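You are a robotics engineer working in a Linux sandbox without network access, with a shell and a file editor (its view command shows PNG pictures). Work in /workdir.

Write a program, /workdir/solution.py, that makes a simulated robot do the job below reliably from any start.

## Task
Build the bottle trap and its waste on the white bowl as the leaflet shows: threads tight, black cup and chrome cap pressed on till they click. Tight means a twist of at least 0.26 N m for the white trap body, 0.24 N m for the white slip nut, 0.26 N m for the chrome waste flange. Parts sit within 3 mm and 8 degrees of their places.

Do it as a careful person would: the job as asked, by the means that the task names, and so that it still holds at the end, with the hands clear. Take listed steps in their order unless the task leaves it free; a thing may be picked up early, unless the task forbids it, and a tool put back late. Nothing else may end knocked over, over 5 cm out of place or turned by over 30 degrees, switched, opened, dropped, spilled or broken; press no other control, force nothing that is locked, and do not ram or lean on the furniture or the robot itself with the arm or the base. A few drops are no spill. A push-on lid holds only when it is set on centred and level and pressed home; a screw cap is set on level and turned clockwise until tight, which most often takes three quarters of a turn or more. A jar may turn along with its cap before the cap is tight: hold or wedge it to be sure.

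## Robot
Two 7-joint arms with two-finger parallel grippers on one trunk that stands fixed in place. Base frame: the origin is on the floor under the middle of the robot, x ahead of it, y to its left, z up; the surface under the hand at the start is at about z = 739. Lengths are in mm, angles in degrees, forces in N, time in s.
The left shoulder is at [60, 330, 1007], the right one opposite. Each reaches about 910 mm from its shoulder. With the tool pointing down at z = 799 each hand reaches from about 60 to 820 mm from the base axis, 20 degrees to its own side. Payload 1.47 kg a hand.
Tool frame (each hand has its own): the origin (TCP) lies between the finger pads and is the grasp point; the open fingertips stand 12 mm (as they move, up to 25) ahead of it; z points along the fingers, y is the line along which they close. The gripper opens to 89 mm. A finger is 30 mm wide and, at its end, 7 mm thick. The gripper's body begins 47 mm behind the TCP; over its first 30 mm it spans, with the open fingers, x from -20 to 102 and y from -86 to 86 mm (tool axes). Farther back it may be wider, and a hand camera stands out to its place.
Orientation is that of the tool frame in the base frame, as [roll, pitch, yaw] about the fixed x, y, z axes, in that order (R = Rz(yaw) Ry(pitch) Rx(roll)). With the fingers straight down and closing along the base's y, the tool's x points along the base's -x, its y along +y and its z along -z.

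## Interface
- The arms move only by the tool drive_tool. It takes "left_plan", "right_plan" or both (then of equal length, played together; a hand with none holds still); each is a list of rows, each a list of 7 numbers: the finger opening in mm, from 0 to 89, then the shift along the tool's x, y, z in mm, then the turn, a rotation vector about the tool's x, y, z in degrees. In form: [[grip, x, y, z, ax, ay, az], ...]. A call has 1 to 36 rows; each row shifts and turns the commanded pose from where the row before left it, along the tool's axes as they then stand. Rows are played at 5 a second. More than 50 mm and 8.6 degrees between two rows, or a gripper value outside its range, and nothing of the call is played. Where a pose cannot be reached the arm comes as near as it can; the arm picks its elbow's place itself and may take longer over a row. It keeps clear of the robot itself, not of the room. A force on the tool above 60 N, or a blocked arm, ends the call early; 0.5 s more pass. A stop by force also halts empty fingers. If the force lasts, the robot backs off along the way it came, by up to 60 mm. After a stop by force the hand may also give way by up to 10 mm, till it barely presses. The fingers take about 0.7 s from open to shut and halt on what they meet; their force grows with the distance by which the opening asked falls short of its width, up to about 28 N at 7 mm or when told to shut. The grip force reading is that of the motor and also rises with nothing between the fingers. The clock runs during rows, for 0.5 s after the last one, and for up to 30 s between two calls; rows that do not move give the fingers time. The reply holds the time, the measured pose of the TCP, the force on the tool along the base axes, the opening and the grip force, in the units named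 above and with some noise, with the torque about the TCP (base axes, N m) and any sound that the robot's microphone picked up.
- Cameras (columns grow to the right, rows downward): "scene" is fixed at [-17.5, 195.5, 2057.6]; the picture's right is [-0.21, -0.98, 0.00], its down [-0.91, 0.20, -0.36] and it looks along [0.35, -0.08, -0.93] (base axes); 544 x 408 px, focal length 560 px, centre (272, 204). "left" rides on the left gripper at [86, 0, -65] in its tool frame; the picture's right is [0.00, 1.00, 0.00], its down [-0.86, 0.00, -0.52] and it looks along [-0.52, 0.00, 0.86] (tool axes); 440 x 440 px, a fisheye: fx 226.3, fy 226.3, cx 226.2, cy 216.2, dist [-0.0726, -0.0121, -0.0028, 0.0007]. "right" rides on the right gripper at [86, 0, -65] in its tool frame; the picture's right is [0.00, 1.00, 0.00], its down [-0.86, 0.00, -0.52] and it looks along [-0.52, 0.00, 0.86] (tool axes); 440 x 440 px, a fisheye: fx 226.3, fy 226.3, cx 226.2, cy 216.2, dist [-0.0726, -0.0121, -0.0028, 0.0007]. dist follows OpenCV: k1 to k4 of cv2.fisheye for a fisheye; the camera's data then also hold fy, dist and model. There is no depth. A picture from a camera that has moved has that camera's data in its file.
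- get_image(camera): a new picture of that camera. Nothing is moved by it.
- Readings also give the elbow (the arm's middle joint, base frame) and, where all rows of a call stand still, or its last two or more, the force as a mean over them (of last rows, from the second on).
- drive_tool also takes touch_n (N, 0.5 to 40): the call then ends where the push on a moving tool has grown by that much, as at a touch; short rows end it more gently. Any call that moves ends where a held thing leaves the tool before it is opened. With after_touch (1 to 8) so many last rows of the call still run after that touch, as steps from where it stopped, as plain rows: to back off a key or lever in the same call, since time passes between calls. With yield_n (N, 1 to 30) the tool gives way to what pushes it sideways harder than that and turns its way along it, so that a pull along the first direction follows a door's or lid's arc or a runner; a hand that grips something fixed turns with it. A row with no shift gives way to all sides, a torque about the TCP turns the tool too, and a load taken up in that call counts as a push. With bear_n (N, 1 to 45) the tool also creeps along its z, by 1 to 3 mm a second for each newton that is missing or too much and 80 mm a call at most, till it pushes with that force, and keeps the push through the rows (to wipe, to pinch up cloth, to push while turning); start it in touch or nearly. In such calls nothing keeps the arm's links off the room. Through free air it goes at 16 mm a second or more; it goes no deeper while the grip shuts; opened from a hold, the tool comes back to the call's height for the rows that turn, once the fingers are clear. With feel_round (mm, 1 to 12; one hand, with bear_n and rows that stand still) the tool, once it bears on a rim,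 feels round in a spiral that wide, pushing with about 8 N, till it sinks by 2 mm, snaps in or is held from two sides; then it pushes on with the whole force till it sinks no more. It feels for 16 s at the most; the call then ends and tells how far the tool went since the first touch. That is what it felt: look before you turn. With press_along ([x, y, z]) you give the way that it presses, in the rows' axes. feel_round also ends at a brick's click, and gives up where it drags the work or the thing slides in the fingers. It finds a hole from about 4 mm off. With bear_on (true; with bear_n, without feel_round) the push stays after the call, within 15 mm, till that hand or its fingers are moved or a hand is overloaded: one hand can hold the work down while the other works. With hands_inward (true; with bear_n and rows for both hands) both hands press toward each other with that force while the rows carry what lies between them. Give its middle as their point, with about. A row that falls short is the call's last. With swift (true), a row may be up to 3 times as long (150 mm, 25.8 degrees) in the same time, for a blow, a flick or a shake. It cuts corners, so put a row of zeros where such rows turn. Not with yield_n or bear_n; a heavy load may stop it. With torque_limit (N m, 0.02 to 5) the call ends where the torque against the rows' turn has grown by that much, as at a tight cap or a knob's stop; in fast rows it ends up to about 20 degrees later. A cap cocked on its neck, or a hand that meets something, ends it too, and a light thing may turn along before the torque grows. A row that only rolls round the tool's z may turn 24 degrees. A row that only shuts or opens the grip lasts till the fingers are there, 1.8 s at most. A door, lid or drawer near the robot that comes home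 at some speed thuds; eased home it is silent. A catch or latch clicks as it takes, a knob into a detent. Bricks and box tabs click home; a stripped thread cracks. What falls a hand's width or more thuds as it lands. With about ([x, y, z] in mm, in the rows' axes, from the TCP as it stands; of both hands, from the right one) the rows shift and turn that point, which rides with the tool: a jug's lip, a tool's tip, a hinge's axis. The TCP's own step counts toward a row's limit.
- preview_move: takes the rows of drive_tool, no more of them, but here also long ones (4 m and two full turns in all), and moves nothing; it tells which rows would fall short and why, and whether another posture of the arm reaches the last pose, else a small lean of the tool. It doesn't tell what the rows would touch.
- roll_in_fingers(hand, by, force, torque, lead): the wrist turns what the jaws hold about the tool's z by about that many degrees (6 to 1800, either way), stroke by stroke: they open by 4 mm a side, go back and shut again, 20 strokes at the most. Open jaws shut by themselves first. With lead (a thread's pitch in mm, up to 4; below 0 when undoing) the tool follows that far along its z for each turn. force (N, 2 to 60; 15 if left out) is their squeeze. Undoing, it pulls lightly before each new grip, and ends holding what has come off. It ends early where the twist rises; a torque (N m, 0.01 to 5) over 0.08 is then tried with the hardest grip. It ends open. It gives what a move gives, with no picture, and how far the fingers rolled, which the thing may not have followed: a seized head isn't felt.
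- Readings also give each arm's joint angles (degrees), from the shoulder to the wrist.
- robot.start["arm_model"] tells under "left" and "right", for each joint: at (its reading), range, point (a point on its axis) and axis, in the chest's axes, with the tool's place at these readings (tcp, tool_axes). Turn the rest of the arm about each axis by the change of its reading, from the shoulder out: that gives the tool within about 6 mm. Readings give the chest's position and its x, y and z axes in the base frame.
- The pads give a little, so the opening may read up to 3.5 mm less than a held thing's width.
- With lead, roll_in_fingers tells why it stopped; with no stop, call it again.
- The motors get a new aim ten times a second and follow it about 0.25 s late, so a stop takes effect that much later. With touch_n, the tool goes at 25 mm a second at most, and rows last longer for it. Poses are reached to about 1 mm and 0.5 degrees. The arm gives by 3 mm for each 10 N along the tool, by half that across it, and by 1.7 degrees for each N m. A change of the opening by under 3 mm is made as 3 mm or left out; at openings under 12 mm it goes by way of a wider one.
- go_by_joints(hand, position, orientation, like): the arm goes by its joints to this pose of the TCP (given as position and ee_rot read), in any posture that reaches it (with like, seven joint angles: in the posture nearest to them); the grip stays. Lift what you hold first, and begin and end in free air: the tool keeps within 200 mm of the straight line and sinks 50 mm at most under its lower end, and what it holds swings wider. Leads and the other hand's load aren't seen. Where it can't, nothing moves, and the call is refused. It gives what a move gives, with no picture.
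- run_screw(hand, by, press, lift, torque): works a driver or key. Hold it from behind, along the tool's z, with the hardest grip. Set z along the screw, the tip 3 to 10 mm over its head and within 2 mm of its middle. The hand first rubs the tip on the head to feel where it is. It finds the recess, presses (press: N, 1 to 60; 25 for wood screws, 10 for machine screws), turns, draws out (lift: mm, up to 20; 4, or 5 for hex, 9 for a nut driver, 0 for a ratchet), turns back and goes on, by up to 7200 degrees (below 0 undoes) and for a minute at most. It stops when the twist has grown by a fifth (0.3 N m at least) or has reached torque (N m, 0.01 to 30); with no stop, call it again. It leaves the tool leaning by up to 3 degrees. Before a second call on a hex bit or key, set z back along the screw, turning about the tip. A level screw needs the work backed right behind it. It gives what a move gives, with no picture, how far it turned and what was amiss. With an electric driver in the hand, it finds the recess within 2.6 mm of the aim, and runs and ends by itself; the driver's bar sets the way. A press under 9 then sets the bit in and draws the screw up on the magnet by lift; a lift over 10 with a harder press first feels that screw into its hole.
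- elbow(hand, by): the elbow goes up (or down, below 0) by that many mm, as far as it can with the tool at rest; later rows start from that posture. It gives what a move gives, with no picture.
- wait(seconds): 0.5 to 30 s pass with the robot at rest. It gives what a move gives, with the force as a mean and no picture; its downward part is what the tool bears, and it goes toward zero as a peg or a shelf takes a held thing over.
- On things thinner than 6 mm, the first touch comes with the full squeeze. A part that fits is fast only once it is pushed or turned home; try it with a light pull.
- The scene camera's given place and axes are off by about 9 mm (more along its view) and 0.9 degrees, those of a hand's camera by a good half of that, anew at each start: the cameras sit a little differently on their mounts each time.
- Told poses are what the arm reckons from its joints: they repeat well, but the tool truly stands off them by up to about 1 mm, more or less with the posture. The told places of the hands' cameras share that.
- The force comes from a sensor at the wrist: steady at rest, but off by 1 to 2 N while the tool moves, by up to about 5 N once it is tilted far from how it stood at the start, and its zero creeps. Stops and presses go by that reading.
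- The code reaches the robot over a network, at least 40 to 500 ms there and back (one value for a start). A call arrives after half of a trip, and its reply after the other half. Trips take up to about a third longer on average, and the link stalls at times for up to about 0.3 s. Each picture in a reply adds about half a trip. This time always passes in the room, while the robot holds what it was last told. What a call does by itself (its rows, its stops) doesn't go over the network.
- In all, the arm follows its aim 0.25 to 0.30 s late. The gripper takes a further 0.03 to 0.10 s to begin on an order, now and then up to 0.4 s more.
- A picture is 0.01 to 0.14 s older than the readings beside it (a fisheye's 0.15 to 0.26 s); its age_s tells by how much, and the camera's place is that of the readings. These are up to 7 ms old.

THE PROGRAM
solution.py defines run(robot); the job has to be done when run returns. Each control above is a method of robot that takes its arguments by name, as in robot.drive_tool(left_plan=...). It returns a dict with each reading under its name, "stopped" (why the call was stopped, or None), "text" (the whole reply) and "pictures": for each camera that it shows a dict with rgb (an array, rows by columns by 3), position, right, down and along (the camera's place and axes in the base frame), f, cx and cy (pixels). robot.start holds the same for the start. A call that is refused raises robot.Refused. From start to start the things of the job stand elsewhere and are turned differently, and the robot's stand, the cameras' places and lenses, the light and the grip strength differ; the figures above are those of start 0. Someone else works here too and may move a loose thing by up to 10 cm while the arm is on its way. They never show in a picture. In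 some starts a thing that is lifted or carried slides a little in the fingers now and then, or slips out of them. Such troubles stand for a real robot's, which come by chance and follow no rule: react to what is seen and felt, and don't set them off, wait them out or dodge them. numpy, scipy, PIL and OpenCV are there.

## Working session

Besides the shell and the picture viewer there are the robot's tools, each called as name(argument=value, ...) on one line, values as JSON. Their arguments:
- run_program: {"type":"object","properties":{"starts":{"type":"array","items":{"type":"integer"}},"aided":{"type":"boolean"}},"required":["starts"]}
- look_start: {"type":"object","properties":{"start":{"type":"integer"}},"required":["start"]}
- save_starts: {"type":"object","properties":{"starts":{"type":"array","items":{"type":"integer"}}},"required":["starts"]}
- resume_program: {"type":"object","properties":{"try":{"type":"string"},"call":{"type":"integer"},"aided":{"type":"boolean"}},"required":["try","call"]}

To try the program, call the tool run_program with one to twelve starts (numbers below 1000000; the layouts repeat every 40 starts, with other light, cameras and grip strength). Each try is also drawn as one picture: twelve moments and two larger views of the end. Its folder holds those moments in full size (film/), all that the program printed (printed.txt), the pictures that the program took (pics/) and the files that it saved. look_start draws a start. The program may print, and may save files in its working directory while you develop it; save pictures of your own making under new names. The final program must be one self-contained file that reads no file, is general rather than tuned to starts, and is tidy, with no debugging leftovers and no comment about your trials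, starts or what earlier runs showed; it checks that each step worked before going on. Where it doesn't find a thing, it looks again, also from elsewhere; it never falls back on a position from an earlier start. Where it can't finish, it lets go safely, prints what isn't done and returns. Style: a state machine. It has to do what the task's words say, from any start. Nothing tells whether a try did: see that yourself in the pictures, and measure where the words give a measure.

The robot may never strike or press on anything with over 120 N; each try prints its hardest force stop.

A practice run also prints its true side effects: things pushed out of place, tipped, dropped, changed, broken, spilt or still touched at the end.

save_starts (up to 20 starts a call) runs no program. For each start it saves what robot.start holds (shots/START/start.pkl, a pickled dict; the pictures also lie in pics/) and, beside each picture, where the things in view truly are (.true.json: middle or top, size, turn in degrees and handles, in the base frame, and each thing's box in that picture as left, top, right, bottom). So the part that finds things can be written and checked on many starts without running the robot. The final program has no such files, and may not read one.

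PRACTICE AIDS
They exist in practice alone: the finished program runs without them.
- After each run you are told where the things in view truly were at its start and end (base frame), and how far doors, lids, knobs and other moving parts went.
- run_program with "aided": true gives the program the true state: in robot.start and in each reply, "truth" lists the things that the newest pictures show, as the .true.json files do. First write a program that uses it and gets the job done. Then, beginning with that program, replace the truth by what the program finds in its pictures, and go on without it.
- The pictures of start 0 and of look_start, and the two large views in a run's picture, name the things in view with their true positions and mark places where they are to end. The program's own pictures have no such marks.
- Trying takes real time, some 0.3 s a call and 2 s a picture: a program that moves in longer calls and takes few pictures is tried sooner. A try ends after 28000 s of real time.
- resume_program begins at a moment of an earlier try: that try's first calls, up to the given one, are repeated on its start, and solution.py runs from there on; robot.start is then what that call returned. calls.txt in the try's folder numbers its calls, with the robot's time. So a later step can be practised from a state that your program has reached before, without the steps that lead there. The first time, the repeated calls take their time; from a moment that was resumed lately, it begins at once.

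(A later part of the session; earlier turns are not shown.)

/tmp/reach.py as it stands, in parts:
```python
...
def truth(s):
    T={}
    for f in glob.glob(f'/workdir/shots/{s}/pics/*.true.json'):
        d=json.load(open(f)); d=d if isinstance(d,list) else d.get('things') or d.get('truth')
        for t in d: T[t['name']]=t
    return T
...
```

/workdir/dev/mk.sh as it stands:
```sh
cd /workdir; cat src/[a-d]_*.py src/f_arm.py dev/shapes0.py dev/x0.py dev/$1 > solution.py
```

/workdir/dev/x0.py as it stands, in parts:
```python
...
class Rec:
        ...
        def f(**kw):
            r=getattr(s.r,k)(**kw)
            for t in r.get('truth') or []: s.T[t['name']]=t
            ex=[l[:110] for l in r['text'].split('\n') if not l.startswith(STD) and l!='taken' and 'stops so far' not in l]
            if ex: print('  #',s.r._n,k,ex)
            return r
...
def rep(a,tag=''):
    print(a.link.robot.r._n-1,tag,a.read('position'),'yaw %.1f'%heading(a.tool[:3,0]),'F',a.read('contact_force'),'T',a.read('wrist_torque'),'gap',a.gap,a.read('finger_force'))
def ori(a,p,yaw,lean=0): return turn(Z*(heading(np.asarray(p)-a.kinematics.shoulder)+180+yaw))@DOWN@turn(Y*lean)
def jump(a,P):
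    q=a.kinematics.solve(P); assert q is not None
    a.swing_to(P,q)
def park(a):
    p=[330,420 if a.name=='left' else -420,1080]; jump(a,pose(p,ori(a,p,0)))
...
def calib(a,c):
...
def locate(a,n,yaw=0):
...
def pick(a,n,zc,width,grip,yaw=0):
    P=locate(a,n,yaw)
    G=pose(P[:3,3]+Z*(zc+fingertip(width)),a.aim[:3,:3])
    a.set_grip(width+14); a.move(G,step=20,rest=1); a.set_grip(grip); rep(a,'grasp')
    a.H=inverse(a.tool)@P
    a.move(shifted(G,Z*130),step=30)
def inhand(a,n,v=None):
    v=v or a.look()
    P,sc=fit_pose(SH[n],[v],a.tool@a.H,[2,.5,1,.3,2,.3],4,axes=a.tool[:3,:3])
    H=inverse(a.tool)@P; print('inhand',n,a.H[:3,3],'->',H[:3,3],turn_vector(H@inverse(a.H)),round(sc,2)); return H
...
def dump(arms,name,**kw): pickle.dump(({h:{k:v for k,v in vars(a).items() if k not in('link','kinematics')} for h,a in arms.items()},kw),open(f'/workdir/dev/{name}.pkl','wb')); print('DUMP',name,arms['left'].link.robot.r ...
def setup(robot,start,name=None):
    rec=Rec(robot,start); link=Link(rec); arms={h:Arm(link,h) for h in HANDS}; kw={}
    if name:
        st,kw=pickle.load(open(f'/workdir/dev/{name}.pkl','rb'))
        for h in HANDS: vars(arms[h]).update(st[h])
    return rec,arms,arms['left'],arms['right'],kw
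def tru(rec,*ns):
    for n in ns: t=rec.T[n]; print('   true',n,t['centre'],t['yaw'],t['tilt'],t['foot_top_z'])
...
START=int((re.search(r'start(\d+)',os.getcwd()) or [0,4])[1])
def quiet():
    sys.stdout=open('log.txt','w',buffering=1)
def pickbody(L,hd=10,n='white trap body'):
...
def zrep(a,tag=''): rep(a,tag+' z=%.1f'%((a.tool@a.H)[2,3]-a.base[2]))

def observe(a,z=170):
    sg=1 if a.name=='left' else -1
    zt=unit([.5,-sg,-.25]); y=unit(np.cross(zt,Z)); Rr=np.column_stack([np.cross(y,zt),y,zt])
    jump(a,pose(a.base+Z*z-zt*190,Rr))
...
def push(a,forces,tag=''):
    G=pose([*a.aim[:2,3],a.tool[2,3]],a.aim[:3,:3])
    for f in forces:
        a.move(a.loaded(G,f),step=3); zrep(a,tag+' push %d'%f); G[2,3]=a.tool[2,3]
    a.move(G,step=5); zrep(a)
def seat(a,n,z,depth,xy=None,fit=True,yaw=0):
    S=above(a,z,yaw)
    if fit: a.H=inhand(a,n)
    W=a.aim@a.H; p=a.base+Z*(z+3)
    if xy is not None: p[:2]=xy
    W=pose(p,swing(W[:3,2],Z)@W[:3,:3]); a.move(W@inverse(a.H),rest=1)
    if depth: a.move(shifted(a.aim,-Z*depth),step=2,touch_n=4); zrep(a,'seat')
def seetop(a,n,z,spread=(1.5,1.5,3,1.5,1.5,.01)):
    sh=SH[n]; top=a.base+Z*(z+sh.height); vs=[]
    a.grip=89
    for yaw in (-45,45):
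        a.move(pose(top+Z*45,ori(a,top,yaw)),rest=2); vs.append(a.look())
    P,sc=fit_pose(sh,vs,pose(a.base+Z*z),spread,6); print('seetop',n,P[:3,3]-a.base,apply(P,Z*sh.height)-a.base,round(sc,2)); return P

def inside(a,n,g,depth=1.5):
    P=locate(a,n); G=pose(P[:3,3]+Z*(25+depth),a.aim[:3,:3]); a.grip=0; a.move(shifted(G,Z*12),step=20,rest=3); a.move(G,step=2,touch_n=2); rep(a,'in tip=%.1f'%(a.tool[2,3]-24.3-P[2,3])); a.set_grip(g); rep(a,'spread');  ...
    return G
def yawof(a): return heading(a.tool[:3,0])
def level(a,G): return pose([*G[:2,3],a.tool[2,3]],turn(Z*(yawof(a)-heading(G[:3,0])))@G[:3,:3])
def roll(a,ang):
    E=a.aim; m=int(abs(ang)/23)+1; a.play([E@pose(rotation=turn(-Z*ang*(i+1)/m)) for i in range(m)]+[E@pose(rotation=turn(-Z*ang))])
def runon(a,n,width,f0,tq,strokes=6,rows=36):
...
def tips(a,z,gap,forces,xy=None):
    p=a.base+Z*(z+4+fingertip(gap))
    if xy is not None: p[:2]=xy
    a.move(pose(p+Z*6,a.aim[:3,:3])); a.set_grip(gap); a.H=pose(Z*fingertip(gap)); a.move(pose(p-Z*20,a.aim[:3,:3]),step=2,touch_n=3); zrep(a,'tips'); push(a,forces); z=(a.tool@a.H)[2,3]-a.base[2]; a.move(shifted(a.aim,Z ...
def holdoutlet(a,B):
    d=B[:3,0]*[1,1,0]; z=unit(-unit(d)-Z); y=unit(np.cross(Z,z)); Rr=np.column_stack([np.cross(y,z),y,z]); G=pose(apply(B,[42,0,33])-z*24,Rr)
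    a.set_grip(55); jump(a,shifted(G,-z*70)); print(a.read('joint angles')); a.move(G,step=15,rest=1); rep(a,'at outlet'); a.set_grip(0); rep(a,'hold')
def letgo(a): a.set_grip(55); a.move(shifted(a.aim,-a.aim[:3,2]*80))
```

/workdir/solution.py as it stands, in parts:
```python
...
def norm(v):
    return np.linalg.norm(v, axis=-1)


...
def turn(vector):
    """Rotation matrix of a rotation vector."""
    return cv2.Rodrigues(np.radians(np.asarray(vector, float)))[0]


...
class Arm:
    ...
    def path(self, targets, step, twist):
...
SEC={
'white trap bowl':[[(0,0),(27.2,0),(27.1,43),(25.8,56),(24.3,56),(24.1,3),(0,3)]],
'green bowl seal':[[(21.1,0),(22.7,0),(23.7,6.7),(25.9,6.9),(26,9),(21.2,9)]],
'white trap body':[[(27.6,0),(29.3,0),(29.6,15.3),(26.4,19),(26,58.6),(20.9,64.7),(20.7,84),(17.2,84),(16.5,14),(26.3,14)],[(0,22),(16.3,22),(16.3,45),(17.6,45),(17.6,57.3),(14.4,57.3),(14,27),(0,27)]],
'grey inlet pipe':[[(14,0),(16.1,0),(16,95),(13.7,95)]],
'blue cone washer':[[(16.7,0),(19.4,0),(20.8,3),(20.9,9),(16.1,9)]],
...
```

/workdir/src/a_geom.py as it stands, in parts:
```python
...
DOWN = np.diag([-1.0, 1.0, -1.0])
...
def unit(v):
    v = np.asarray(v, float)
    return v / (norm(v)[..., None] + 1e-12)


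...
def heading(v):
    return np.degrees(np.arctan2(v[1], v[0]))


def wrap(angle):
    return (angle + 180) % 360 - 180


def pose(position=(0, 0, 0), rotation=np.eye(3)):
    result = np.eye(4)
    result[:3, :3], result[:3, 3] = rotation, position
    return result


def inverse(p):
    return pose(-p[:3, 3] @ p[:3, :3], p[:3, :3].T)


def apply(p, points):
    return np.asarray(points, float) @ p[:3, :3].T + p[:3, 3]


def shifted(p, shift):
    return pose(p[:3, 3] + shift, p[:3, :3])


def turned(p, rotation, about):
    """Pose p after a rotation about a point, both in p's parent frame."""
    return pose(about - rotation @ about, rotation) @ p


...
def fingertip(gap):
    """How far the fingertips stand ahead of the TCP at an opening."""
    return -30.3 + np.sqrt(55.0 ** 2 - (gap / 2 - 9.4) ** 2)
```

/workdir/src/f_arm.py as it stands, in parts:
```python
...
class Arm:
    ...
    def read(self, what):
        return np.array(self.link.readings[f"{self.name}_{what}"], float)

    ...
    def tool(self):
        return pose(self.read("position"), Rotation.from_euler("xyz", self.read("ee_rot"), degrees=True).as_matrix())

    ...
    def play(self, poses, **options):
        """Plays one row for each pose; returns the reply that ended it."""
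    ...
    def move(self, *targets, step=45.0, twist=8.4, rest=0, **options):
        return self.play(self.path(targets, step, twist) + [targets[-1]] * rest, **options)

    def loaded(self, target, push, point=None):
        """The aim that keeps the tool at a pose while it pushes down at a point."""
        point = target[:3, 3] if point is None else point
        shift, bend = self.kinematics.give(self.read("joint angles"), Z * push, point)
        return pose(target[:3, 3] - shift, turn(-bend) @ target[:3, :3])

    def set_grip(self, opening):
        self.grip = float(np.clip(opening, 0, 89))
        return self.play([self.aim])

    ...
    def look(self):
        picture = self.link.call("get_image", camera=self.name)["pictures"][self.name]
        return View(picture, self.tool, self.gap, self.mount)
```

View /workdir/dev/v.png

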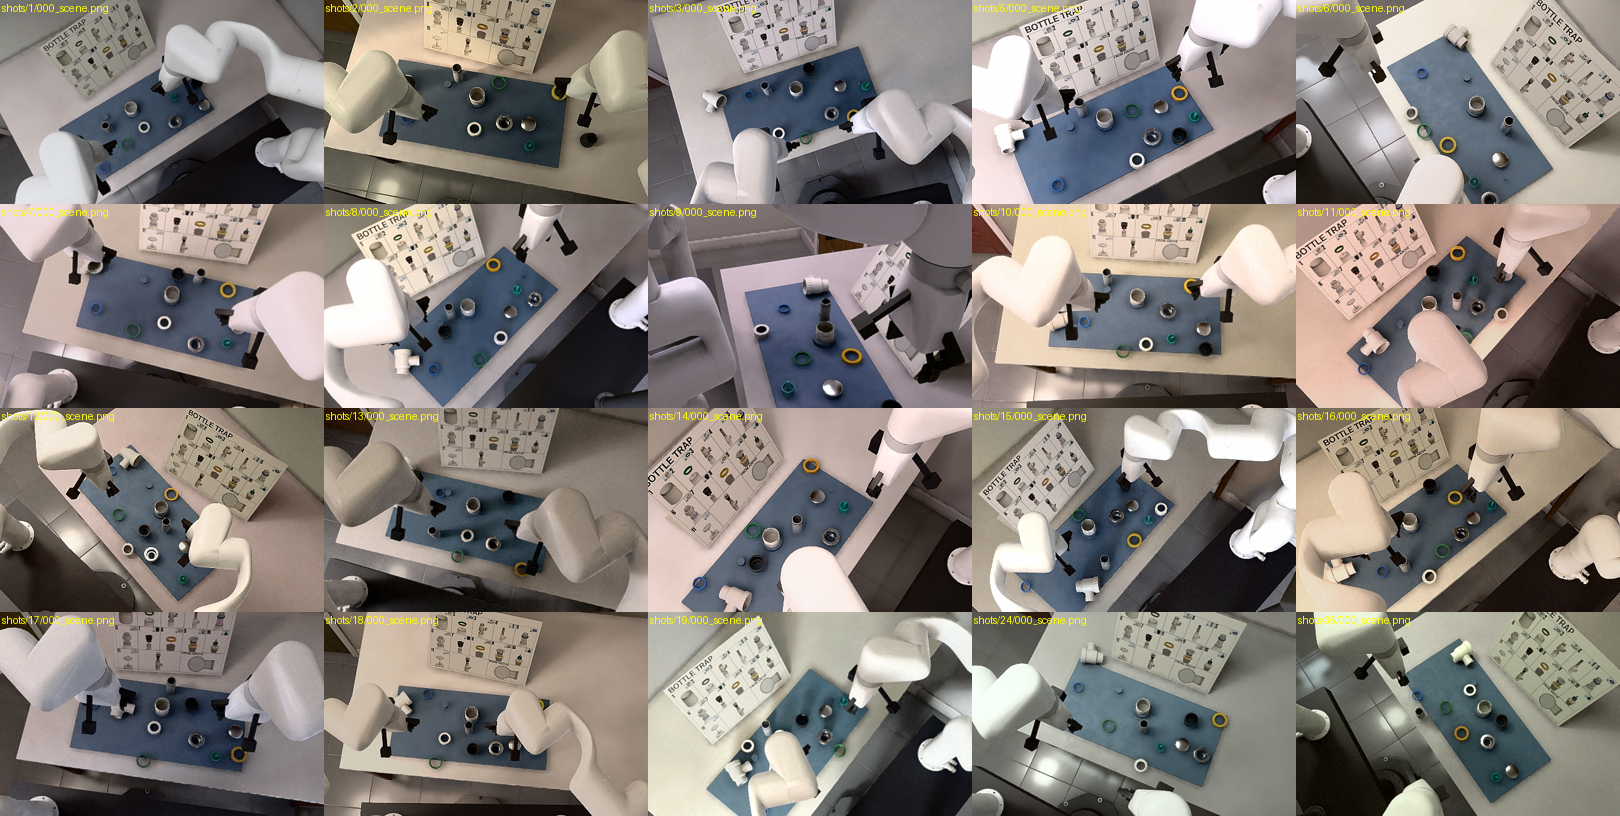

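```bash
cd /workdir; cat > /tmp/odd.py <<'E'
import sys; sys.path.insert(0,'/workdir'); sys.path.insert(0,'/workdir/dev')
from solution import *; from truth import *
allp=[]
for s in range(40):
    T=truth(s); b=T['trap parts board']; Rb=turn(Z*b['yaw']); o=np.array(T['white trap bowl']['centre'])-Rb@[0,45,28]
    txt=[]; ps={n:(np.array(t['centre'])-o)@Rb for n,t in T.items() if n in SEC}
    for n,p in ps.items():
        allp.append(p); t=T[n]; k=n.split()[-1]
        if k=='body': txt.append('body(%d,%d)y%d t%d'%(p[0],p[1],t['yaw'],t['tilt']))
        elif t['tilt']>4: txt.append('%s t%d'%(k,t['tilt']))
        elif t['foot_top_z'][0]<o[2]-5: txt.append(k+' off')
    d=min((norm((p-q)[:2]),n.split()[-1],m.split()[-1]) for n,p in ps.items() for m,q in ps.items() if n<m)
    print(s,'; '.join(txt),'| %d %s-%s'%d,'miss',11-len(ps))
print(np.min(allp,0),np.max(allp,0))
E
python3 /tmp/odd.py
```

```text
0 seal t16; gasket off; body(-262,-33)y174 t95 | 83 washer-body miss 0
1 body(-322,3)y95 t95 | 97 nut-bowl miss 0
2 body(-289,37)y-178 t95; cup t180 | 77 cap-catcher miss 0
3 seal t17; body(-346,111)y144 t105 | 81 washer-pipe miss 0
4 body(-243,60)y-42 t95 | 87 nut-gasket miss 0
5 body(-306,129)y-92 t91 | 84 pipe-bowl miss 0
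6 seal t19; body(-274,146)y9 t95; nut t16; cup off | 77 flange-catcher miss 0
7 body(-324,91)y145 t120 | 72 cap-catcher miss 0
8 body(-300,55)y-129 t95 | 69 pipe-bowl miss 0
9 body(-257,98)y86 t95 | 71 pipe-bowl miss 0
10 seal t20; body(-288,-44)y20 t95 | 81 cup-cap miss 0
11 body(-231,99)y80 t95; nut t14 | 73 flange-pipe miss 0
12 body(-264,89)y-175 t95; nut t15 | 77 pipe-bowl miss 0
13 seal t16; gasket t17; body(-302,121)y-119 t93 | 89 seal-nut miss 0
14 body(-224,14)y105 t95 | 73 seal-bowl miss 0
15 washer t22; body(-183,-119)y141 t95 | 73 catcher-nut miss 0
16 body(-290,58)y-14 t94; nut t20 | 82 washer-pipe miss 0
17 seal t16; body(-146,23)y-97 t95 | 81 pipe-bowl miss 0
18 seal t16; body(-288,52)y-141 t95 | 62 pipe-bowl miss 0
19 seal t17; body(-189,84)y-105 t95 | 60 pipe-bowl miss 0
20 body(-234,-20)y0 t95 | 65 pipe-bowl miss 0
21 body(-191,111)y115 t95 | 73 cup-bowl miss 0
22 gasket t16; body(-288,99)y-178 t95 | 71 cap-catcher miss 0
23 body(-186,23)y146 t95; cup off | 74 pipe-bowl miss 0
24 body(-273,179)y28 t104; nut t15 | 78 cap-flange miss 0
25 body(-343,46)y41 t85 | 76 pipe-bowl miss 0
26 seal t18; body(-313,-9)y45 t93 | 78 cup-cap miss 0
27 body(-251,-155)y-84 t111 | 88 cap-flange miss 0
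28 body(-234,45)y-63 t95 | 78 cup-pipe miss 0
29 pipe off; body(-333,74)y158 t109 | 74 cap-catcher miss 0
30 body(-235,59)y-84 t95 | 78 seal-pipe miss 0
31 body(-344,107)y37 t85; cup off | 68 pipe-bowl miss 0
32 gasket off; body(-300,117)y-38 t91; nut t15 | 107 seal-pipe miss 0
33 body(-339,114)y123 t111; cup off | 66 flange-pipe miss 0
34 body(-292,-63)y-136 t95; nut t18 | 73 pipe-bowl miss 0
35 pipe off; body(-234,106)y-86 t95 | 68 cap-catcher miss 0
36 body(-322,12)y-130 t108 | 74 cup-catcher miss 0
37 body(-304,141)y160 t99; nut t17 | 70 pipe-bowl miss 0
38 body(-306,-3)y169 t95 | 61 cap-catcher miss 0
39 gasket off; body(-290,0)y30 t95 | 60 pipe-bowl miss 0
[-346.45 -178.11   -4.  ] [411.64 179.33  48.  ]
```

```bash
cd /workdir; cat > dev/e15.py <<'E'
def lower(a,d,tag='',step=2,t=3):
    r=a.move(shifted(a.aim,-Z*d),step=step,touch_n=t); zrep(a,tag); return r
def survey(robot):
    quiet(); rec,arms,L,R,_=setup(robot,4); data=[]
    def shot(a,kind):
        data.append((kind,a.name,rec.get_image(camera=a.name)['pictures'][a.name],a.tool,a.gap))
    park(L); park(R)
    for a,s in ((L,1),(R,-1)):
        Rr=turn(Z*180)@DOWN@turn(Y*31); jump(a,pose([430,310*s,1050],Rr)); a.set_grip(0); shot(a,'high')
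        a.move(pose([430,110*s,1050],Rr),rest=2); shot(a,'high'); park(a)
    c=np.array(rec.T['white trap bowl']['centre'])-Z*28; Rb=turn(Z*rec.T['trap parts board']['yaw']); o=c-Rb@[0,45,0]; top=c+Z*56
    for a,s in ((L,-1),(R,1)):
        jump(a,pose(top+Z*160,ori(a,top,-90,10))); a.grip=89
        for yaw,dz,tx,ty in ((-90,85,0,10),(-45,130,15,10),(0,85,0,25),(40,110,-15,0),(90,85,0,10)):
            Rr=ori(a,top,yaw)@turn(X*tx)@turn(Y*ty); a.move(pose(top-Rr[:,2]*dz,Rr),rest=2); shot(a,'cal')
        a.grip=0; a.move(shifted(a.aim,Z*25))
        for x,y in ((60,-110),(60,30),(200,30),(200,-110),(340,-110),(340,30)):
            p=o+Rb@[x*s,y,160]; a.move(pose(p,ori(a,p,0,31)),rest=2); shot(a,'low')
        park(a)
    pickle.dump((data,rec.T),open('data.pkl','wb'))
def curve(a,n,m,f,tq,cnt=30,d=3):
    rec=a.link.robot; G=a.aim; a.set_grip(0); a.move(a.loaded(G,f),step=4,rest=2); rep(a,'CURVE '+n); t0=a.read('wrist_torque')[2]; out=[]
    for i in range(cnt):
        G=turned(G,turn(-Z*d),G[:3,3]); a.move(a.loaded(G,f)); t=a.read('wrist_torque')[2]-t0
        if i%2==0 or t>tq: a.look(); out.append('%.2f(%d,%d)'%(t,(rec.T[n]['yaw']-rec.T[m]['yaw'])%360,rec.T[m]['yaw']))
        else: out.append('%.2f'%t)
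        if t>tq: break
    print('CURVE',' '.join(out)); rep(a,'CURVE end'); a.move(level(a,G),step=5)
def run(robot):
    if START%40!=4: return survey(robot)
    quiet(); rec,arms,L,R,_=setup(robot,4); v=START//40%2
    c=np.array(rec.T['white trap bowl']['centre'])-Z*28
    park(L); calib(R,c); park(R); calib(L,c)
    n='green bowl seal'; G=inside(L,n,19); L.move(shifted(G,Z*130),step=30); seat(L,n,56,10,fit=False); push(L,(20,)); L.set_grip(0)
    tips(L,64,38,(30,45)); L.move(shifted(L.aim,Z*80)); L.grip=89
    n='white trap body'; pickbody(L,10)
    lower(L,16,step=1)
    L.set_grip(62); L.move(shifted(L.aim,-L.aim[:3,2]*40),rest=1)
    L.move(shifted(L.aim,Z*60)); top=L.base+Z*136
    jump(L,pose(top+Z*90,ori(L,top,-150))); L.move(pose(top+Z*5,L.aim[:3,:3]),step=20,rest=1); L.look(); tru(rec,n,'white trap bowl')
    ang=(rec.T['white trap bowl']['yaw']+37-rec.T[n]['yaw'])%360; print('PRETURN',ang); ang=min(ang,300); L.set_grip(0); roll(L,ang); L.set_grip(54); roll(L,300-ang); L.look(); tru(rec,n,'white trap bowl'); L.move(shifted(L.aim,-Z*1.5))
    runon(L,n,41.5,22,.12,strokes=3); runon(L,n,41.5,22,.12,strokes=1,rows=23)
    L.move(shifted(L.aim,Z*10)); yb=rec.T[n]['yaw']; h0=heading(ori(L,top,0)[:,0])
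    want=min((wrap(yb+s-18-h0) for s in (0,180)),key=lambda w:abs(w-40)); L.grip=66; roll(L,want-wrap(yawof(L)-h0)); L.H=pose(Z*22.5)
    L.move(pose(L.base+Z*(44.5+21+22.5),L.aim[:3,:3]),step=5,touch_n=4); zrep(L,'CURVE deep'); L.set_grip(0); L.move(shifted(L.aim,-Z*3))
    curve(L,n,'white trap bowl',52,.42); L.set_grip(66); L.move(shifted(L.aim,Z*50)); L.look()
    ang=wrap(90-rec.T[n]['yaw']); roll(L,-ang/2-wrap(yawof(L)-h0)); L.set_grip(0); roll(L,ang); L.set_grip(62)
    L.move(shifted(L.aim,Z*60)); L.look(); tru(rec,n,'white trap bowl'); zb=44.3; park(L)
    n='grey inlet pipe'; pick(R,n,75,32,0); R.move(shifted(R.aim,Z*30)); seat(R,n,zb+84,70); push(R,(10,)); zp=(R.tool@R.H)[2,3]-R.base[2]
    R.set_grip(46); R.move(shifted(R.aim,Z*35)); zp=tips(R,zp+97,16,(20,30,40,50,50))-95; P=seetop(R,n,zp); tru(rec,n); R.move(shifted(R.aim,Z*20-Y*150)); observe(R)
    xy=apply(P,Z*95)[:2]; print('=====')
    n='blue cone washer'; P=locate(L,n); lean=(45,30)[v]; Rr=L.aim[:3,:3]@turn(Y*lean); G=pose(P[:3,3]+Z*5-Rr@[-12,0,22],Rr)
    L.grip=0; L.move(shifted(G,Z*40)); L.move(shifted(G,Z*15),step=15,rest=2); L.move(G,step=4,rest=1); L.H=inverse(L.tool)@P; L.set_grip(20); L.move(shifted(G,Z*230),step=30)
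    Rr=ori(L,L.base,0,lean); S=pose(np.r_[xy,L.base[2]+zp+95]-Rr@L.H[:3,3],Rr); jump(L,shifted(S,Z*50)); L.move(shifted(S,Z*3),step=15,rest=1); inhand(L,n); R.look(); tru(rec,n); lower(L,8,'washer',step=1); R.look(); tru(rec,n)
    L.set_grip(0); R.look(); tru(rec,n); L.move(shifted(L.aim,Z*40)); L.grip=34; L.H=pose(Z*fingertip(34)); L.move(pose([*xy,L.base[2]+zp+95+35],ori(L,L.base,0)),rest=1); lower(L,80,'slide',step=5); push(L,(12,)); R.look(); tru(rec,n)
    L.grip=44; L.move(shifted(L.aim,Z*100)); R.move(shifted(R.aim,Z*100-Y*60)); park(L); park(R)
    n='white slip nut'; pick(R,n,8,49.2,0); seat(R,n,zp+95,0,xy); lower(R,26,'over')
    if (R.tool@R.H)[2,3]-R.base[2]>zp+95-20:
        r=R.play([R.aim]*3,bear_n=6,feel_round=3); zrep(R,'felt')
    lower(R,60,'down',step=4); R.look(); tru(rec,n,'blue cone washer','white trap body')
    t=rec.T['white trap body']; Rb=turn(Z*t['yaw']); B=pose(L.base+Z*zb,Rb)
    R.set_grip(62); roll(R,140); holdoutlet(L,B)
    runon(R,n,49.2,6,.12,strokes=3); runon(R,n,49.2,6,.12,strokes=1,rows=22); curve(R,n,'white trap body',4,.42); R.set_grip(62); R.move(shifted(R.aim,Z*110)); letgo(L); park(L)
    top=R.base+Z*280; jump(R,pose(top,ori(R,top,0))); P=seetop(R,'grey inlet pipe',zp); xy=apply(P,Z*95)[:2]; R.move(shifted(R.aim,Z*40-Y*150))
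    n='black waste cup'; pick(R,n,30,51.7,0); seat(R,n,zp+95,25,xy); z=(R.tool@R.H)[2,3]-R.base[2]
    R.set_grip(64); R.move(shifted(R.aim,Z*35)); zc=tips(R,z+48,38,(30,50))-46; P=seetop(R,n,zc,(1.5,1.5,1,.01,.01,.01)); tru(rec,n); xy=apply(P,Z*46)[:2]; R.move(shifted(R.aim,Z*20-Y*150)); zc=175
    n='yellow basin gasket'; G=inside(R,n,19,3); R.move(shifted(G,Z*130),step=30); seat(R,n,zc+46,12,xy,fit=False); push(R,(15,)); R.set_grip(0)
    tips(R,zc+56,42,(20,)); R.move(shifted(R.aim,Z*20-Y*150)); R.grip=89
    n='chrome waste flange'; pick(R,n,(25,23.5)[v],57.6,0); seat(R,n,zc+53,35,xy); R.look(); tru(rec,n,'yellow basin gasket','black waste cup')
    R.set_grip(70); roll(R,140); dump(arms,f's_flange0_{START}',xy=xy)
    z=turn(Z*-85)@turn(Y*12)@X; y=unit(np.cross(Z,z)); Rr=np.column_stack([np.cross(y,z),y,z]); G=pose(L.base+Z*195-z*13,Rr)
    L.set_grip(70); jump(L,shifted(G,-z*90)); print(L.read('joint angles')); L.move(G,step=15,rest=1); rep(L,'at cup'); L.set_grip(0); rep(L,'hold')
    m='black waste cup'; tru(rec,n,m); runon(R,n,57.6,6,.12,strokes=3); runon(R,n,57.6,6,.12,strokes=1,rows=22); tru(rec,n,m); curve(R,n,m,4,.42,40); rep(L,'holder'); R.set_grip(70); R.move(shifted(R.aim,Z*60)); L.set_grip(70); L.move(shifted(L.aim,-z*80)); R.look(); tru(rec,n,m,'yellow basin gasket')
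E
sh dev/mk.sh e15.py; python3 -c "import solution"
```

```text
(no output)
```

run_program(starts=[44,164,244,284,42,46,47,55,58,64,73,75], aided=true)

```text
start 44: the program ran to its end; ended at 595 s after 435 calls; force stops 0; side effects: none; picture: runs/019_start44/film.png
truly, at the start (base frame, mm): green bowl seal middle [615.0, 60.0, 756.0], turned 135.0 degrees; grey inlet pipe middle [547.0, -109.0, 799.0], turned -69.0 degrees; blue cone washer middle [371.0, 266.0, 756.0], turned -57.0 degrees; yellow basin gasket middle [373.0, -126.0, 757.0], turned 146.0 degrees; teal hair catcher middle [392.0, -222.0, 773.0], turned -165.0 degrees; white trap body middle [544.0, 231.0, 776.0], turned -42.0 degrees; white slip nut middle [348.0, -42.0, 761.0], turned -105.0 degrees; black waste cup middle [568.0, -322.0, 774.0], turned 61.0 degrees; chrome waste flange middle [464.0, -309.0, 767.0], turned -160.0 degrees; chrome waste cap middle [493.0, -206.0, 761.0], turned 85.0 degrees; white trap bowl middle [532.0, -13.0, 779.0], turned -89.0 degrees; trap parts board middle [487.0, -13.0, 755.0], turned -89.0 degrees
truly, at the end (base frame, mm): green bowl seal middle [580.0, 56.0, 756.0], turned 135.0 degrees; grey inlet pipe middle [532.0, -13.0, 897.0], turned -86.0 degrees; blue cone washer middle [531.0, -13.0, 881.0], turned -84.0 degrees; yellow basin gasket middle [532.0, -14.0, 974.0], turned 130.0 degrees; teal hair catcher middle [392.0, -222.0, 773.0], turned -165.0 degrees; white trap body middle [532.0, 1.0, 837.0], turned 88.0 degrees; white slip nut middle [531.0, -13.0, 887.0], turned -117.0 degrees; black waste cup middle [532.0, -13.0, 949.0], turned 93.0 degrees; chrome waste flange middle [532.0, -13.0,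 971.0], turned 170.0 degrees; chrome waste cap middle [493.0, -206.0, 761.0], turned 85.0 degrees; white trap bowl middle [531.0, -13.0, 779.0], turned -87.0 degrees; trap parts board middle [487.0, -14.0, 755.0], turned -89.0 degrees; trap leaflet middle [787.0, -21.0, 875.0], turned -88.0 degrees

start 164: the program ran to its end; ended at 696 s after 484 calls; force stops 0; side effects: none; picture: runs/019_start164/film.png
truly, at the start (base frame, mm): green bowl seal middle [615.0, 60.0, 756.0], turned 135.0 degrees; grey inlet pipe middle [547.0, -109.0, 799.0], turned -69.0 degrees; blue cone washer middle [371.0, 266.0, 756.0], turned -57.0 degrees; yellow basin gasket middle [373.0, -126.0, 757.0], turned 146.0 degrees; teal hair catcher middle [392.0, -222.0, 773.0], turned -165.0 degrees; white trap body middle [544.0, 228.0, 776.0], turned -43.0 degrees; white slip nut middle [348.0, -42.0, 761.0], turned -105.0 degrees; black waste cup middle [568.0, -322.0, 774.0], turned 61.0 degrees; chrome waste flange middle [464.0, -309.0, 767.0], turned -160.0 degrees; chrome waste cap middle [493.0, -206.0, 761.0], turned 85.0 degrees; white trap bowl middle [532.0, -13.0, 779.0], turned -89.0 degrees; trap parts board middle [487.0, -13.0, 755.0], turned -89.0 degrees
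truly, at the end (base frame, mm): grey inlet pipe middle [532.0, -12.0, 897.0], turned -60.0 degrees; blue cone washer middle [531.0, -13.0, 881.0], turned -86.0 degrees; yellow basin gasket middle [532.0, -12.0, 974.0], turned 148.0 degrees; teal hair catcher middle [392.0, -222.0, 773.0], turned -165.0 degrees; white trap body middle [531.0, 1.0, 837.0], turned 90.0 degrees; white slip nut middle [531.0, -13.0, 879.0], turned -154.0 degrees; black waste cup middle [532.0, -12.0, 949.0], turned 93.0 degrees; chrome waste flange middle [532.0, -12.0, 969.0], turned -170.0 degrees; chrome waste cap middle [493.0, -206.0, 761.0], turned 85.0 degrees; white trap bowl middle [531.0, -13.0, 779.0], turned -58.0 degrees; trap parts board middle [487.0, -13.0, 755.0], turned -89.0 degrees; trap leaflet middle [787.0, -21.0, 875.0], turned -88.0 degrees

start 244: the program ran to its end; ended at 679 s after 488 calls; force stops 0; side effects: none; picture: runs/019_start244/film.png
truly, at the start (base frame, mm): green bowl seal middle [615.0, 60.0, 756.0], turned 135.0 degrees; grey inlet pipe middle [547.0, -109.0, 799.0], turned -69.0 degrees; blue cone washer middle [371.0, 266.0, 756.0], turned -57.0 degrees; yellow basin gasket middle [373.0, -126.0, 757.0], turned 146.0 degrees; teal hair catcher middle [392.0, -222.0, 773.0], turned -165.0 degrees; white trap body middle [545.0, 229.0, 776.0], turned -44.0 degrees; white slip nut middle [348.0, -42.0, 761.0], turned -105.0 degrees; black waste cup middle [568.0, -322.0, 774.0], turned 61.0 degrees; chrome waste flange middle [464.0, -309.0, 767.0], turned -160.0 degrees; chrome waste cap middle [493.0, -206.0, 761.0], turned 85.0 degrees; white trap bowl middle [532.0, -13.0, 779.0], turned -89.0 degrees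; trap parts board middle [487.0, -13.0, 755.0], turned -89.0 degrees; trap leaflet middle [787.0, -21.0, 875.0], turned -88.0 degrees
truly, at the end (base frame, mm): grey inlet pipe middle [532.0, -13.0, 897.0], turned -60.0 degrees; blue cone washer middle [532.0, -13.0, 881.0], turned -85.0 degrees; yellow basin gasket middle [532.0, -14.0, 974.0], turned 139.0 degrees; teal hair catcher middle [392.0, -222.0, 773.0], turned -165.0 degrees; white trap body middle [532.0, 1.0, 837.0], turned 90.0 degrees; white slip nut middle [532.0, -13.0, 879.0], turned -152.0 degrees; black waste cup middle [532.0, -13.0, 949.0], turned 93.0 degrees; chrome waste flange middle [532.0, -13.0, 969.0], turned -173.0 degrees; chrome waste cap middle [493.0, -206.0, 761.0], turned 85.0 degrees; white trap bowl middle [532.0, -13.0, 779.0], turned -54.0 degrees; trap parts board middle [487.0, -13.0, 755.0], turned -89.0 degrees; trap leaflet middle [787.0, -21.0, 875.0], turned -88.0 degrees

start 284: the program ran to its end; ended at 717 s after 475 calls; force stops 0; side effects: none; picture: runs/019_start284/film.png
truly, at the start (base frame, mm): green bowl seal middle [615.0, 60.0, 756.0], turned 135.0 degrees; grey inlet pipe middle [547.0, -109.0, 799.0], turned -69.0 degrees; blue cone washer middle [371.0, 266.0, 756.0], turned -57.0 degrees; yellow basin gasket middle [373.0, -126.0, 757.0], turned 146.0 degrees; teal hair catcher middle [392.0, -222.0, 773.0], turned -165.0 degrees; white trap body middle [544.0, 231.0, 776.0], turned -42.0 degrees; white slip nut middle [348.0, -42.0, 761.0], turned -105.0 degrees; black waste cup middle [568.0, -322.0, 774.0], turned 61.0 degrees; chrome waste flange middle [464.0, -309.0, 767.0], turned -160.0 degrees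; chrome waste cap middle [493.0, -206.0, 761.0], turned 85.0 degrees; white trap bowl middle [532.0, -13.0, 779.0], turned -89.0 degrees; trap parts board middle [487.0, -13.0, 755.0], turned -89.0 degrees
truly, at the end (base frame, mm): green bowl seal middle [532.0, -13.0, 806.0], turned 162.0 degrees; grey inlet pipe middle [532.0, -14.0, 897.0], turned -59.0 degrees; blue cone washer middle [373.0, 267.0, 756.0], turned -57.0 degrees; yellow basin gasket middle [532.0, -14.0, 974.0], turned 57.0 degrees; teal hair catcher middle [392.0, -223.0, 773.0], turned -165.0 degrees; white trap body middle [532.0, 0.0, 837.0], turned 91.0 degrees; white slip nut middle [532.0, -13.0, 879.0], turned -118.0 degrees; black waste cup middle [532.0, -14.0, 949.0], turned 93.0 degrees; chrome waste flange middle [532.0, -14.0, 971.0], turned 82.0 degrees; chrome waste cap middle [493.0, -207.0, 761.0], turned 85.0 degrees; white trap bowl middle [532.0, -13.0, 779.0], turned -52.0 degrees; trap parts board middle [487.0, -14.0, 755.0], turned -89.0 degrees; trap leaflet middle [787.0, -21.0, 875.0], turned -88.0 degrees

start 42: the program ran to its end; ended at 89 s after 64 calls; force stops 0; side effects: none; picture: runs/019_start42/film.png
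truly, at the start (base frame, mm): green bowl seal middle [682.0, -62.0, 763.0], turned -17.0 degrees; grey inlet pipe middle [663.0, 86.0, 806.0], turned -167.0 degrees; blue cone washer middle [470.0, 222.0, 763.0], turned -19.0 degrees; yellow basin gasket middle [702.0, -285.0, 764.0], turned 171.0 degrees; teal hair catcher middle [479.0, -219.0, 781.0], turned 11.0 degrees; white trap body middle [574.0, 288.0, 783.0], turned -178.0 degrees; white slip nut middle [490.0, -20.0, 769.0], turned -142.0 degrees; black waste cup middle [551.0, -361.0, 773.0], turned 179.0 degrees; chrome waste flange middle [534.0, -116.0, 775.0], turned 10.0 degrees; chrome waste cap middle [554.0, -200.0, 768.0], turned -160.0 degrees; white trap bowl middle [602.0, 0.0, 787.0], turned -86.0 degrees; trap parts board middle [557.0, -4.0, 762.0], turned -86.0 degrees
truly, at the end (base frame, mm): green bowl seal middle [682.0, -62.0, 763.0], turned -17.0 degrees; grey inlet pipe middle [663.0, 86.0, 806.0], turned -167.0 degrees; blue cone washer middle [470.0, 222.0, 763.0], turned -19.0 degrees; yellow basin gasket middle [702.0, -285.0, 764.0], turned 171.0 degrees; teal hair catcher middle [479.0, -219.0, 781.0], turned 11.0 degrees; white trap body middle [574.0, 288.0, 783.0], turned -178.0 degrees; white slip nut middle [490.0, -20.0, 769.0], turned -142.0 degrees; black waste cup middle [551.0, -361.0, 773.0], turned 179.0 degrees; chrome waste flange middle [534.0, -116.0, 775.0], turned 10.0 degrees; chrome waste cap middle [554.0, -200.0, 768.0], turned -160.0 degrees

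start 46: the program crashed; ended at 53 s after 39 calls; force stops 0; side effects: none; picture: runs/019_start46/film.png
truly, at the start (base frame, mm): green bowl seal middle [443.0, 75.0, 753.0], turned -4.0 degrees; grey inlet pipe middle [670.0, -95.0, 798.0], turned 85.0 degrees; blue cone washer middle [569.0, 259.0, 755.0], turned 144.0 degrees; yellow basin gasket middle [476.0, -18.0, 756.0], turned 66.0 degrees; teal hair catcher middle [466.0, -173.0, 773.0], turned -11.0 degrees; white trap body middle [762.0, 286.0, 774.0], turned 11.0 degrees; white slip nut middle [447.0, 152.0, 758.0], turned -115.0 degrees; black waste cup middle [503.0, -352.0, 765.0], turned -117.0 degrees; chrome waste flange middle [467.0, -251.0, 767.0], turned 31.0 degrees; chrome waste cap middle [584.0, -168.0, 760.0], turned 132.0 degrees; trap parts board middle [595.0, 32.0, 754.0], turned -96.0 degrees; white trap bowl middle [640.0, 27.0, 779.0], turned -96.0 degrees
truly, at the end (base frame, mm): green bowl seal middle [443.0, 75.0, 753.0], turned -4.0 degrees; grey inlet pipe middle [670.0, -95.0, 798.0], turned 85.0 degrees; blue cone washer middle [569.0, 259.0, 755.0], turned 144.0 degrees; yellow basin gasket middle [476.0, -18.0, 756.0], turned 66.0 degrees; teal hair catcher middle [466.0, -173.0, 773.0], turned -11.0 degrees; white trap body middle [762.0, 286.0, 774.0], turned 11.0 degrees; white slip nut middle [447.0, 152.0, 758.0], turned -115.0 degrees; black waste cup middle [503.0, -352.0, 765.0], turned -117.0 degrees; chrome waste flange middle [467.0, -251.0, 767.0], turned 31.0 degrees; chrome waste cap middle [584.0, -168.0, 760.0], turned 132.0 degrees
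Traceback (most recent call last):
  File "solution.py", line 754, in run
    if START%40!=4: return survey(robot)
                           ~~~~~~^^^^^^^
  File "solution.py", line 737, in survey
    jump(a,pose(top+Z*160,ori(a,top,-90,10))); a.grip=89
    ~~~~^^^^^^^^^^^^^^^^^^^^^^^^^^^^^^^^^^^^^
  File "solution.py", line 555, in jump
    q=a.kinematics.solve(P); assert q is not None
                                    ^^^^^^^^^^^^^
AssertionError

start 47: the program ran to its end; ended at 97 s after 64 calls; force stops 0; side effects: none; picture: runs/019_start47/film.png
truly, at the start (base frame, mm): green bowl seal middle [314.0, 113.0, 752.0], turned -116.0 degrees; grey inlet pipe middle [548.0, -83.0, 795.0], turned -58.0 degrees; blue cone washer middle [367.0, 265.0, 752.0], turned -114.0 degrees; yellow basin gasket middle [534.0, -202.0, 753.0], turned 175.0 degrees; teal hair catcher middle [336.0, -231.0, 770.0], turned 19.0 degrees; white trap body middle [525.0, 323.0, 772.0], turned 146.0 degrees; white slip nut middle [363.0, 6.0, 758.0], turned -75.0 degrees; black waste cup middle [543.0, -8.0, 771.0], turned -167.0 degrees; chrome waste flange middle [308.0, -120.0, 764.0], turned 161.0 degrees; chrome waste cap middle [402.0, -262.0, 757.0], turned -92.0 degrees; white trap bowl middle [468.0, 0.0, 776.0], turned -92.0 degrees; trap parts board middle [423.0, 2.0, 751.0], turned -92.0 degrees; trap leaflet middle [736.0, -45.0, 872.0], turned -86.0 degrees
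truly, at the end (base frame, mm): green bowl seal middle [314.0, 113.0, 752.0], turned -116.0 degrees; grey inlet pipe middle [548.0, -83.0, 795.0], turned -58.0 degrees; blue cone washer middle [367.0, 265.0, 752.0], turned -114.0 degrees; yellow basin gasket middle [534.0, -202.0, 753.0], turned 175.0 degrees; teal hair catcher middle [336.0, -231.0, 770.0], turned 19.0 degrees; white trap body middle [525.0, 323.0, 772.0], turned 146.0 degrees; white slip nut middle [363.0, 6.0, 758.0], turned -75.0 degrees; black waste cup middle [543.0, -8.0, 771.0], turned -167.0 degrees; chrome waste flange middle [308.0, -120.0, 764.0], turned 161.0 degrees; chrome waste cap middle [402.0, -262.0, 757.0], turned -92.0 degrees

start 55: the program ran to its end; ended at 83 s after 64 calls; force stops 0; side effects: none; picture: runs/019_start55/film.png
truly, at the start (base frame, mm): green bowl seal middle [622.0, 61.0, 745.0], turned -37.0 degrees; grey inlet pipe middle [387.0, 129.0, 788.0], turned -100.0 degrees; blue cone washer middle [543.0, 404.0, 742.0], turned 174.0 degrees; yellow basin gasket middle [382.0, -24.0, 746.0], turned -25.0 degrees; teal hair catcher middle [403.0, -126.0, 762.0], turned -6.0 degrees; white trap body middle [363.0, 242.0, 765.0], turned 141.0 degrees; white slip nut middle [401.0, -199.0, 750.0], turned -44.0 degrees; black waste cup middle [579.0, -165.0, 763.0], turned -107.0 degrees; chrome waste flange middle [503.0, -40.0, 756.0], turned -178.0 degrees; chrome waste cap middle [495.0, -123.0, 750.0], turned 106.0 degrees; white trap bowl middle [543.0, 74.0, 768.0], turned -85.0 degrees; trap parts board middle [499.0, 71.0, 744.0], turned -85.0 degrees
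truly, at the end (base frame, mm): green bowl seal middle [622.0, 61.0, 745.0], turned -37.0 degrees; grey inlet pipe middle [387.0, 129.0, 788.0], turned -100.0 degrees; blue cone washer middle [543.0, 404.0, 742.0], turned 174.0 degrees; yellow basin gasket middle [382.0, -24.0, 746.0], turned -25.0 degrees; teal hair catcher middle [403.0, -126.0, 762.0], turned -6.0 degrees; white trap body middle [363.0, 242.0, 765.0], turned 141.0 degrees; white slip nut middle [401.0, -199.0, 750.0], turned -44.0 degrees; black waste cup middle [579.0, -165.0, 763.0], turned -107.0 degrees; chrome waste flange middle [503.0, -40.0, 756.0], turned -178.0 degrees; chrome waste cap middle [495.0, -123.0, 750.0], turned 106.0 degrees

start 58: the program ran to its end; ended at 88 s after 64 calls; force stops 0; side effects: none; picture: runs/019_start58/film.png
truly, at the start (base frame, mm): green bowl seal middle [324.0, 174.0, 760.0], turned -91.0 degrees; grey inlet pipe middle [457.0, 41.0, 806.0], turned -20.0 degrees; blue cone washer middle [610.0, 217.0, 763.0], turned -48.0 degrees; yellow basin gasket middle [568.0, -241.0, 764.0], turned -126.0 degrees; teal hair catcher middle [369.0, -225.0, 780.0], turned 105.0 degrees; white trap body middle [552.0, 318.0, 783.0], turned -141.0 degrees; white slip nut middle [420.0, 139.0, 768.0], turned -111.0 degrees; black waste cup middle [373.0, 24.0, 781.0], turned -20.0 degrees; chrome waste flange middle [380.0, -68.0, 774.0], turned -95.0 degrees; chrome waste cap middle [399.0, -146.0, 767.0], turned 176.0 degrees; white trap bowl middle [519.0, 31.0, 786.0], turned -95.0 degrees; trap parts board middle [474.0, 35.0, 762.0], turned -95.0 degrees; trap leaflet middle [794.0, -5.0, 882.0], turned -101.0 degrees
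truly, at the end (base frame, mm): green bowl seal middle [324.0, 174.0, 760.0], turned -91.0 degrees; grey inlet pipe middle [457.0, 41.0, 806.0], turned -20.0 degrees; blue cone washer middle [610.0, 217.0, 763.0], turned -48.0 degrees; yellow basin gasket middle [568.0, -241.0, 764.0], turned -126.0 degrees; teal hair catcher middle [369.0, -225.0, 780.0], turned 105.0 degrees; white trap body middle [552.0, 318.0, 783.0], turned -141.0 degrees; white slip nut middle [420.0, 139.0, 768.0], turned -111.0 degrees; black waste cup middle [373.0, 24.0, 781.0], turned -20.0 degrees; chrome waste flange middle [380.0, -68.0, 774.0], turned -95.0 degrees; chrome waste cap middle [399.0, -146.0, 767.0], turned 176.0 degrees

start 64: the program crashed; ended at 27 s after 14 calls; force stops 0; side effects: none; picture: runs/019_start64/film.png
truly, at the start (base frame, mm): green bowl seal middle [537.0, 66.0, 763.0], turned -4.0 degrees; grey inlet pipe middle [585.0, -59.0, 806.0], turned -166.0 degrees; blue cone washer middle [621.0, 247.0, 763.0], turned 111.0 degrees; yellow basin gasket middle [754.0, -309.0, 764.0], turned -89.0 degrees; teal hair catcher middle [552.0, -150.0, 780.0], turned -16.0 degrees; white trap body middle [764.0, 263.0, 777.0], turned 31.0 degrees; white slip nut middle [458.0, -115.0, 765.0], turned -161.0 degrees; black waste cup middle [695.0, -206.0, 781.0], turned 96.0 degrees; chrome waste flange middle [594.0, -298.0, 774.0], turned -167.0 degrees; chrome waste cap middle [600.0, -220.0, 768.0], turned 93.0 degrees; trap parts board middle [613.0, -25.0, 762.0], turned -85.0 degrees; white trap bowl middle [658.0, -22.0, 786.0], turned -85.0 degrees
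truly, at the end (base frame, mm): green bowl seal middle [537.0, 66.0, 763.0], turned -4.0 degrees; grey inlet pipe middle [585.0, -59.0, 806.0], turned -166.0 degrees; blue cone washer middle [621.0, 247.0, 763.0], turned 111.0 degrees; yellow basin gasket middle [754.0, -309.0, 764.0], turned -89.0 degrees; teal hair catcher middle [552.0, -150.0, 780.0], turned -16.0 degrees; white trap body middle [764.0, 263.0, 777.0], turned 31.0 degrees; white slip nut middle [458.0, -115.0, 765.0], turned -161.0 degrees; black waste cup middle [695.0, -206.0, 781.0], turned 96.0 degrees; chrome waste flange middle [594.0, -298.0, 774.0], turned -167.0 degrees; chrome waste cap middle [600.0, -220.0, 768.0], turned 93.0 degrees
Traceback (most recent call last):
  File "solution.py", line 754, in run
    if START%40!=4: return survey(robot)
                           ~~~~~~^^^^^^^
  File "solution.py", line 737, in survey
    jump(a,pose(top+Z*160,ori(a,top,-90,10))); a.grip=89
    ~~~~^^^^^^^^^^^^^^^^^^^^^^^^^^^^^^^^^^^^^
  File "solution.py", line 555, in jump
    q=a.kinematics.solve(P); assert q is not None
                                    ^^^^^^^^^^^^^
AssertionError

start 73: the program ran to its end; ended at 91 s after 64 calls; force stops 0; side effects: none; picture: runs/019_start73/film.png
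truly, at the start (base frame, mm): green bowl seal middle [414.0, -198.0, 753.0], turned 62.0 degrees; grey inlet pipe middle [324.0, -151.0, 796.0], turned 104.0 degrees; blue cone washer middle [340.0, 142.0, 753.0], turned 7.0 degrees; yellow basin gasket middle [484.0, -400.0, 754.0], turned 109.0 degrees; teal hair catcher middle [300.0, -359.0, 770.0], turned 6.0 degrees; white trap body middle [559.0, 223.0, 767.0], turned 122.0 degrees; white slip nut middle [549.0, 9.0, 758.0], turned -124.0 degrees; black waste cup middle [406.0, -490.0, 762.0], turned 70.0 degrees; chrome waste flange middle [334.0, -217.0, 764.0], turned -94.0 degrees; chrome waste cap middle [424.0, -300.0, 757.0], turned 72.0 degrees; white trap bowl middle [471.0, -116.0, 776.0], turned -94.0 degrees; trap parts board middle [426.0, -113.0, 752.0], turned -94.0 degrees; trap leaflet middle [723.0, -148.0, 872.0], turned -87.0 degrees
truly, at the end (base frame, mm): green bowl seal middle [414.0, -198.0, 753.0], turned 62.0 degrees; grey inlet pipe middle [324.0, -151.0, 796.0], turned 104.0 degrees; blue cone washer middle [340.0, 142.0, 753.0], turned 7.0 degrees; yellow basin gasket middle [484.0, -400.0, 754.0], turned 109.0 degrees; teal hair catcher middle [300.0, -359.0, 770.0], turned 6.0 degrees; white trap body middle [559.0, 223.0, 767.0], turned 122.0 degrees; white slip nut middle [549.0, 9.0, 758.0], turned -124.0 degrees; black waste cup middle [406.0, -490.0, 762.0], turned 70.0 degrees; chrome waste flange middle [334.0, -217.0, 764.0], turned -94.0 degrees; chrome waste cap middle [424.0, -300.0, 757.0], turned 72.0 degrees

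start 75: the program crashed; ended at 22 s after 14 calls; force stops 0; side effects: none; picture: runs/019_start75/film.png
truly, at the start (base frame, mm): green bowl seal middle [559.0, 120.0, 750.0], turned -68.0 degrees; grey inlet pipe middle [454.0, 135.0, 784.0], turned -86.0 degrees; blue cone washer middle [482.0, 222.0, 750.0], turned -118.0 degrees; yellow basin gasket middle [558.0, -8.0, 751.0], turned 17.0 degrees; teal hair catcher middle [583.0, -226.0, 767.0], turned -137.0 degrees; white trap body middle [729.0, 267.0, 769.0], turned -86.0 degrees; white slip nut middle [679.0, 128.0, 755.0], turned -64.0 degrees; black waste cup middle [714.0, -48.0, 768.0], turned 21.0 degrees; chrome waste flange middle [628.0, -91.0, 761.0], turned -152.0 degrees; chrome waste cap middle [650.0, -239.0, 754.0], turned -86.0 degrees; trap parts board middle [640.0, 26.0, 749.0], turned -86.0 degrees; white trap bowl middle [685.0, 30.0, 773.0], turned -86.0 degrees
truly, at the end (base frame, mm): green bowl seal middle [559.0, 120.0, 750.0], turned -68.0 degrees; grey inlet pipe middle [454.0, 135.0, 784.0], turned -86.0 degrees; blue cone washer middle [482.0, 222.0, 750.0], turned -118.0 degrees; yellow basin gasket middle [558.0, -8.0, 751.0], turned 17.0 degrees; teal hair catcher middle [583.0, -226.0, 767.0], turned -137.0 degrees; white trap body middle [729.0, 267.0, 769.0], turned -86.0 degrees; white slip nut middle [679.0, 128.0, 755.0], turned -64.0 degrees; black waste cup middle [714.0, -48.0, 768.0], turned 21.0 degrees; chrome waste flange middle [628.0, -91.0, 761.0], turned -152.0 degrees; chrome waste cap middle [650.0, -239.0, 754.0], turned -86.0 degrees
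Traceback (most recent call last):
  File "solution.py", line 754, in run
    if START%40!=4: return survey(robot)
                           ~~~~~~^^^^^^^
  File "solution.py", line 737, in survey
    jump(a,pose(top+Z*160,ori(a,top,-90,10))); a.grip=89
    ~~~~^^^^^^^^^^^^^^^^^^^^^^^^^^^^^^^^^^^^^
  File "solution.py", line 555, in jump
    q=a.kinematics.solve(P); assert q is not None
                                    ^^^^^^^^^^^^^
AssertionError
```

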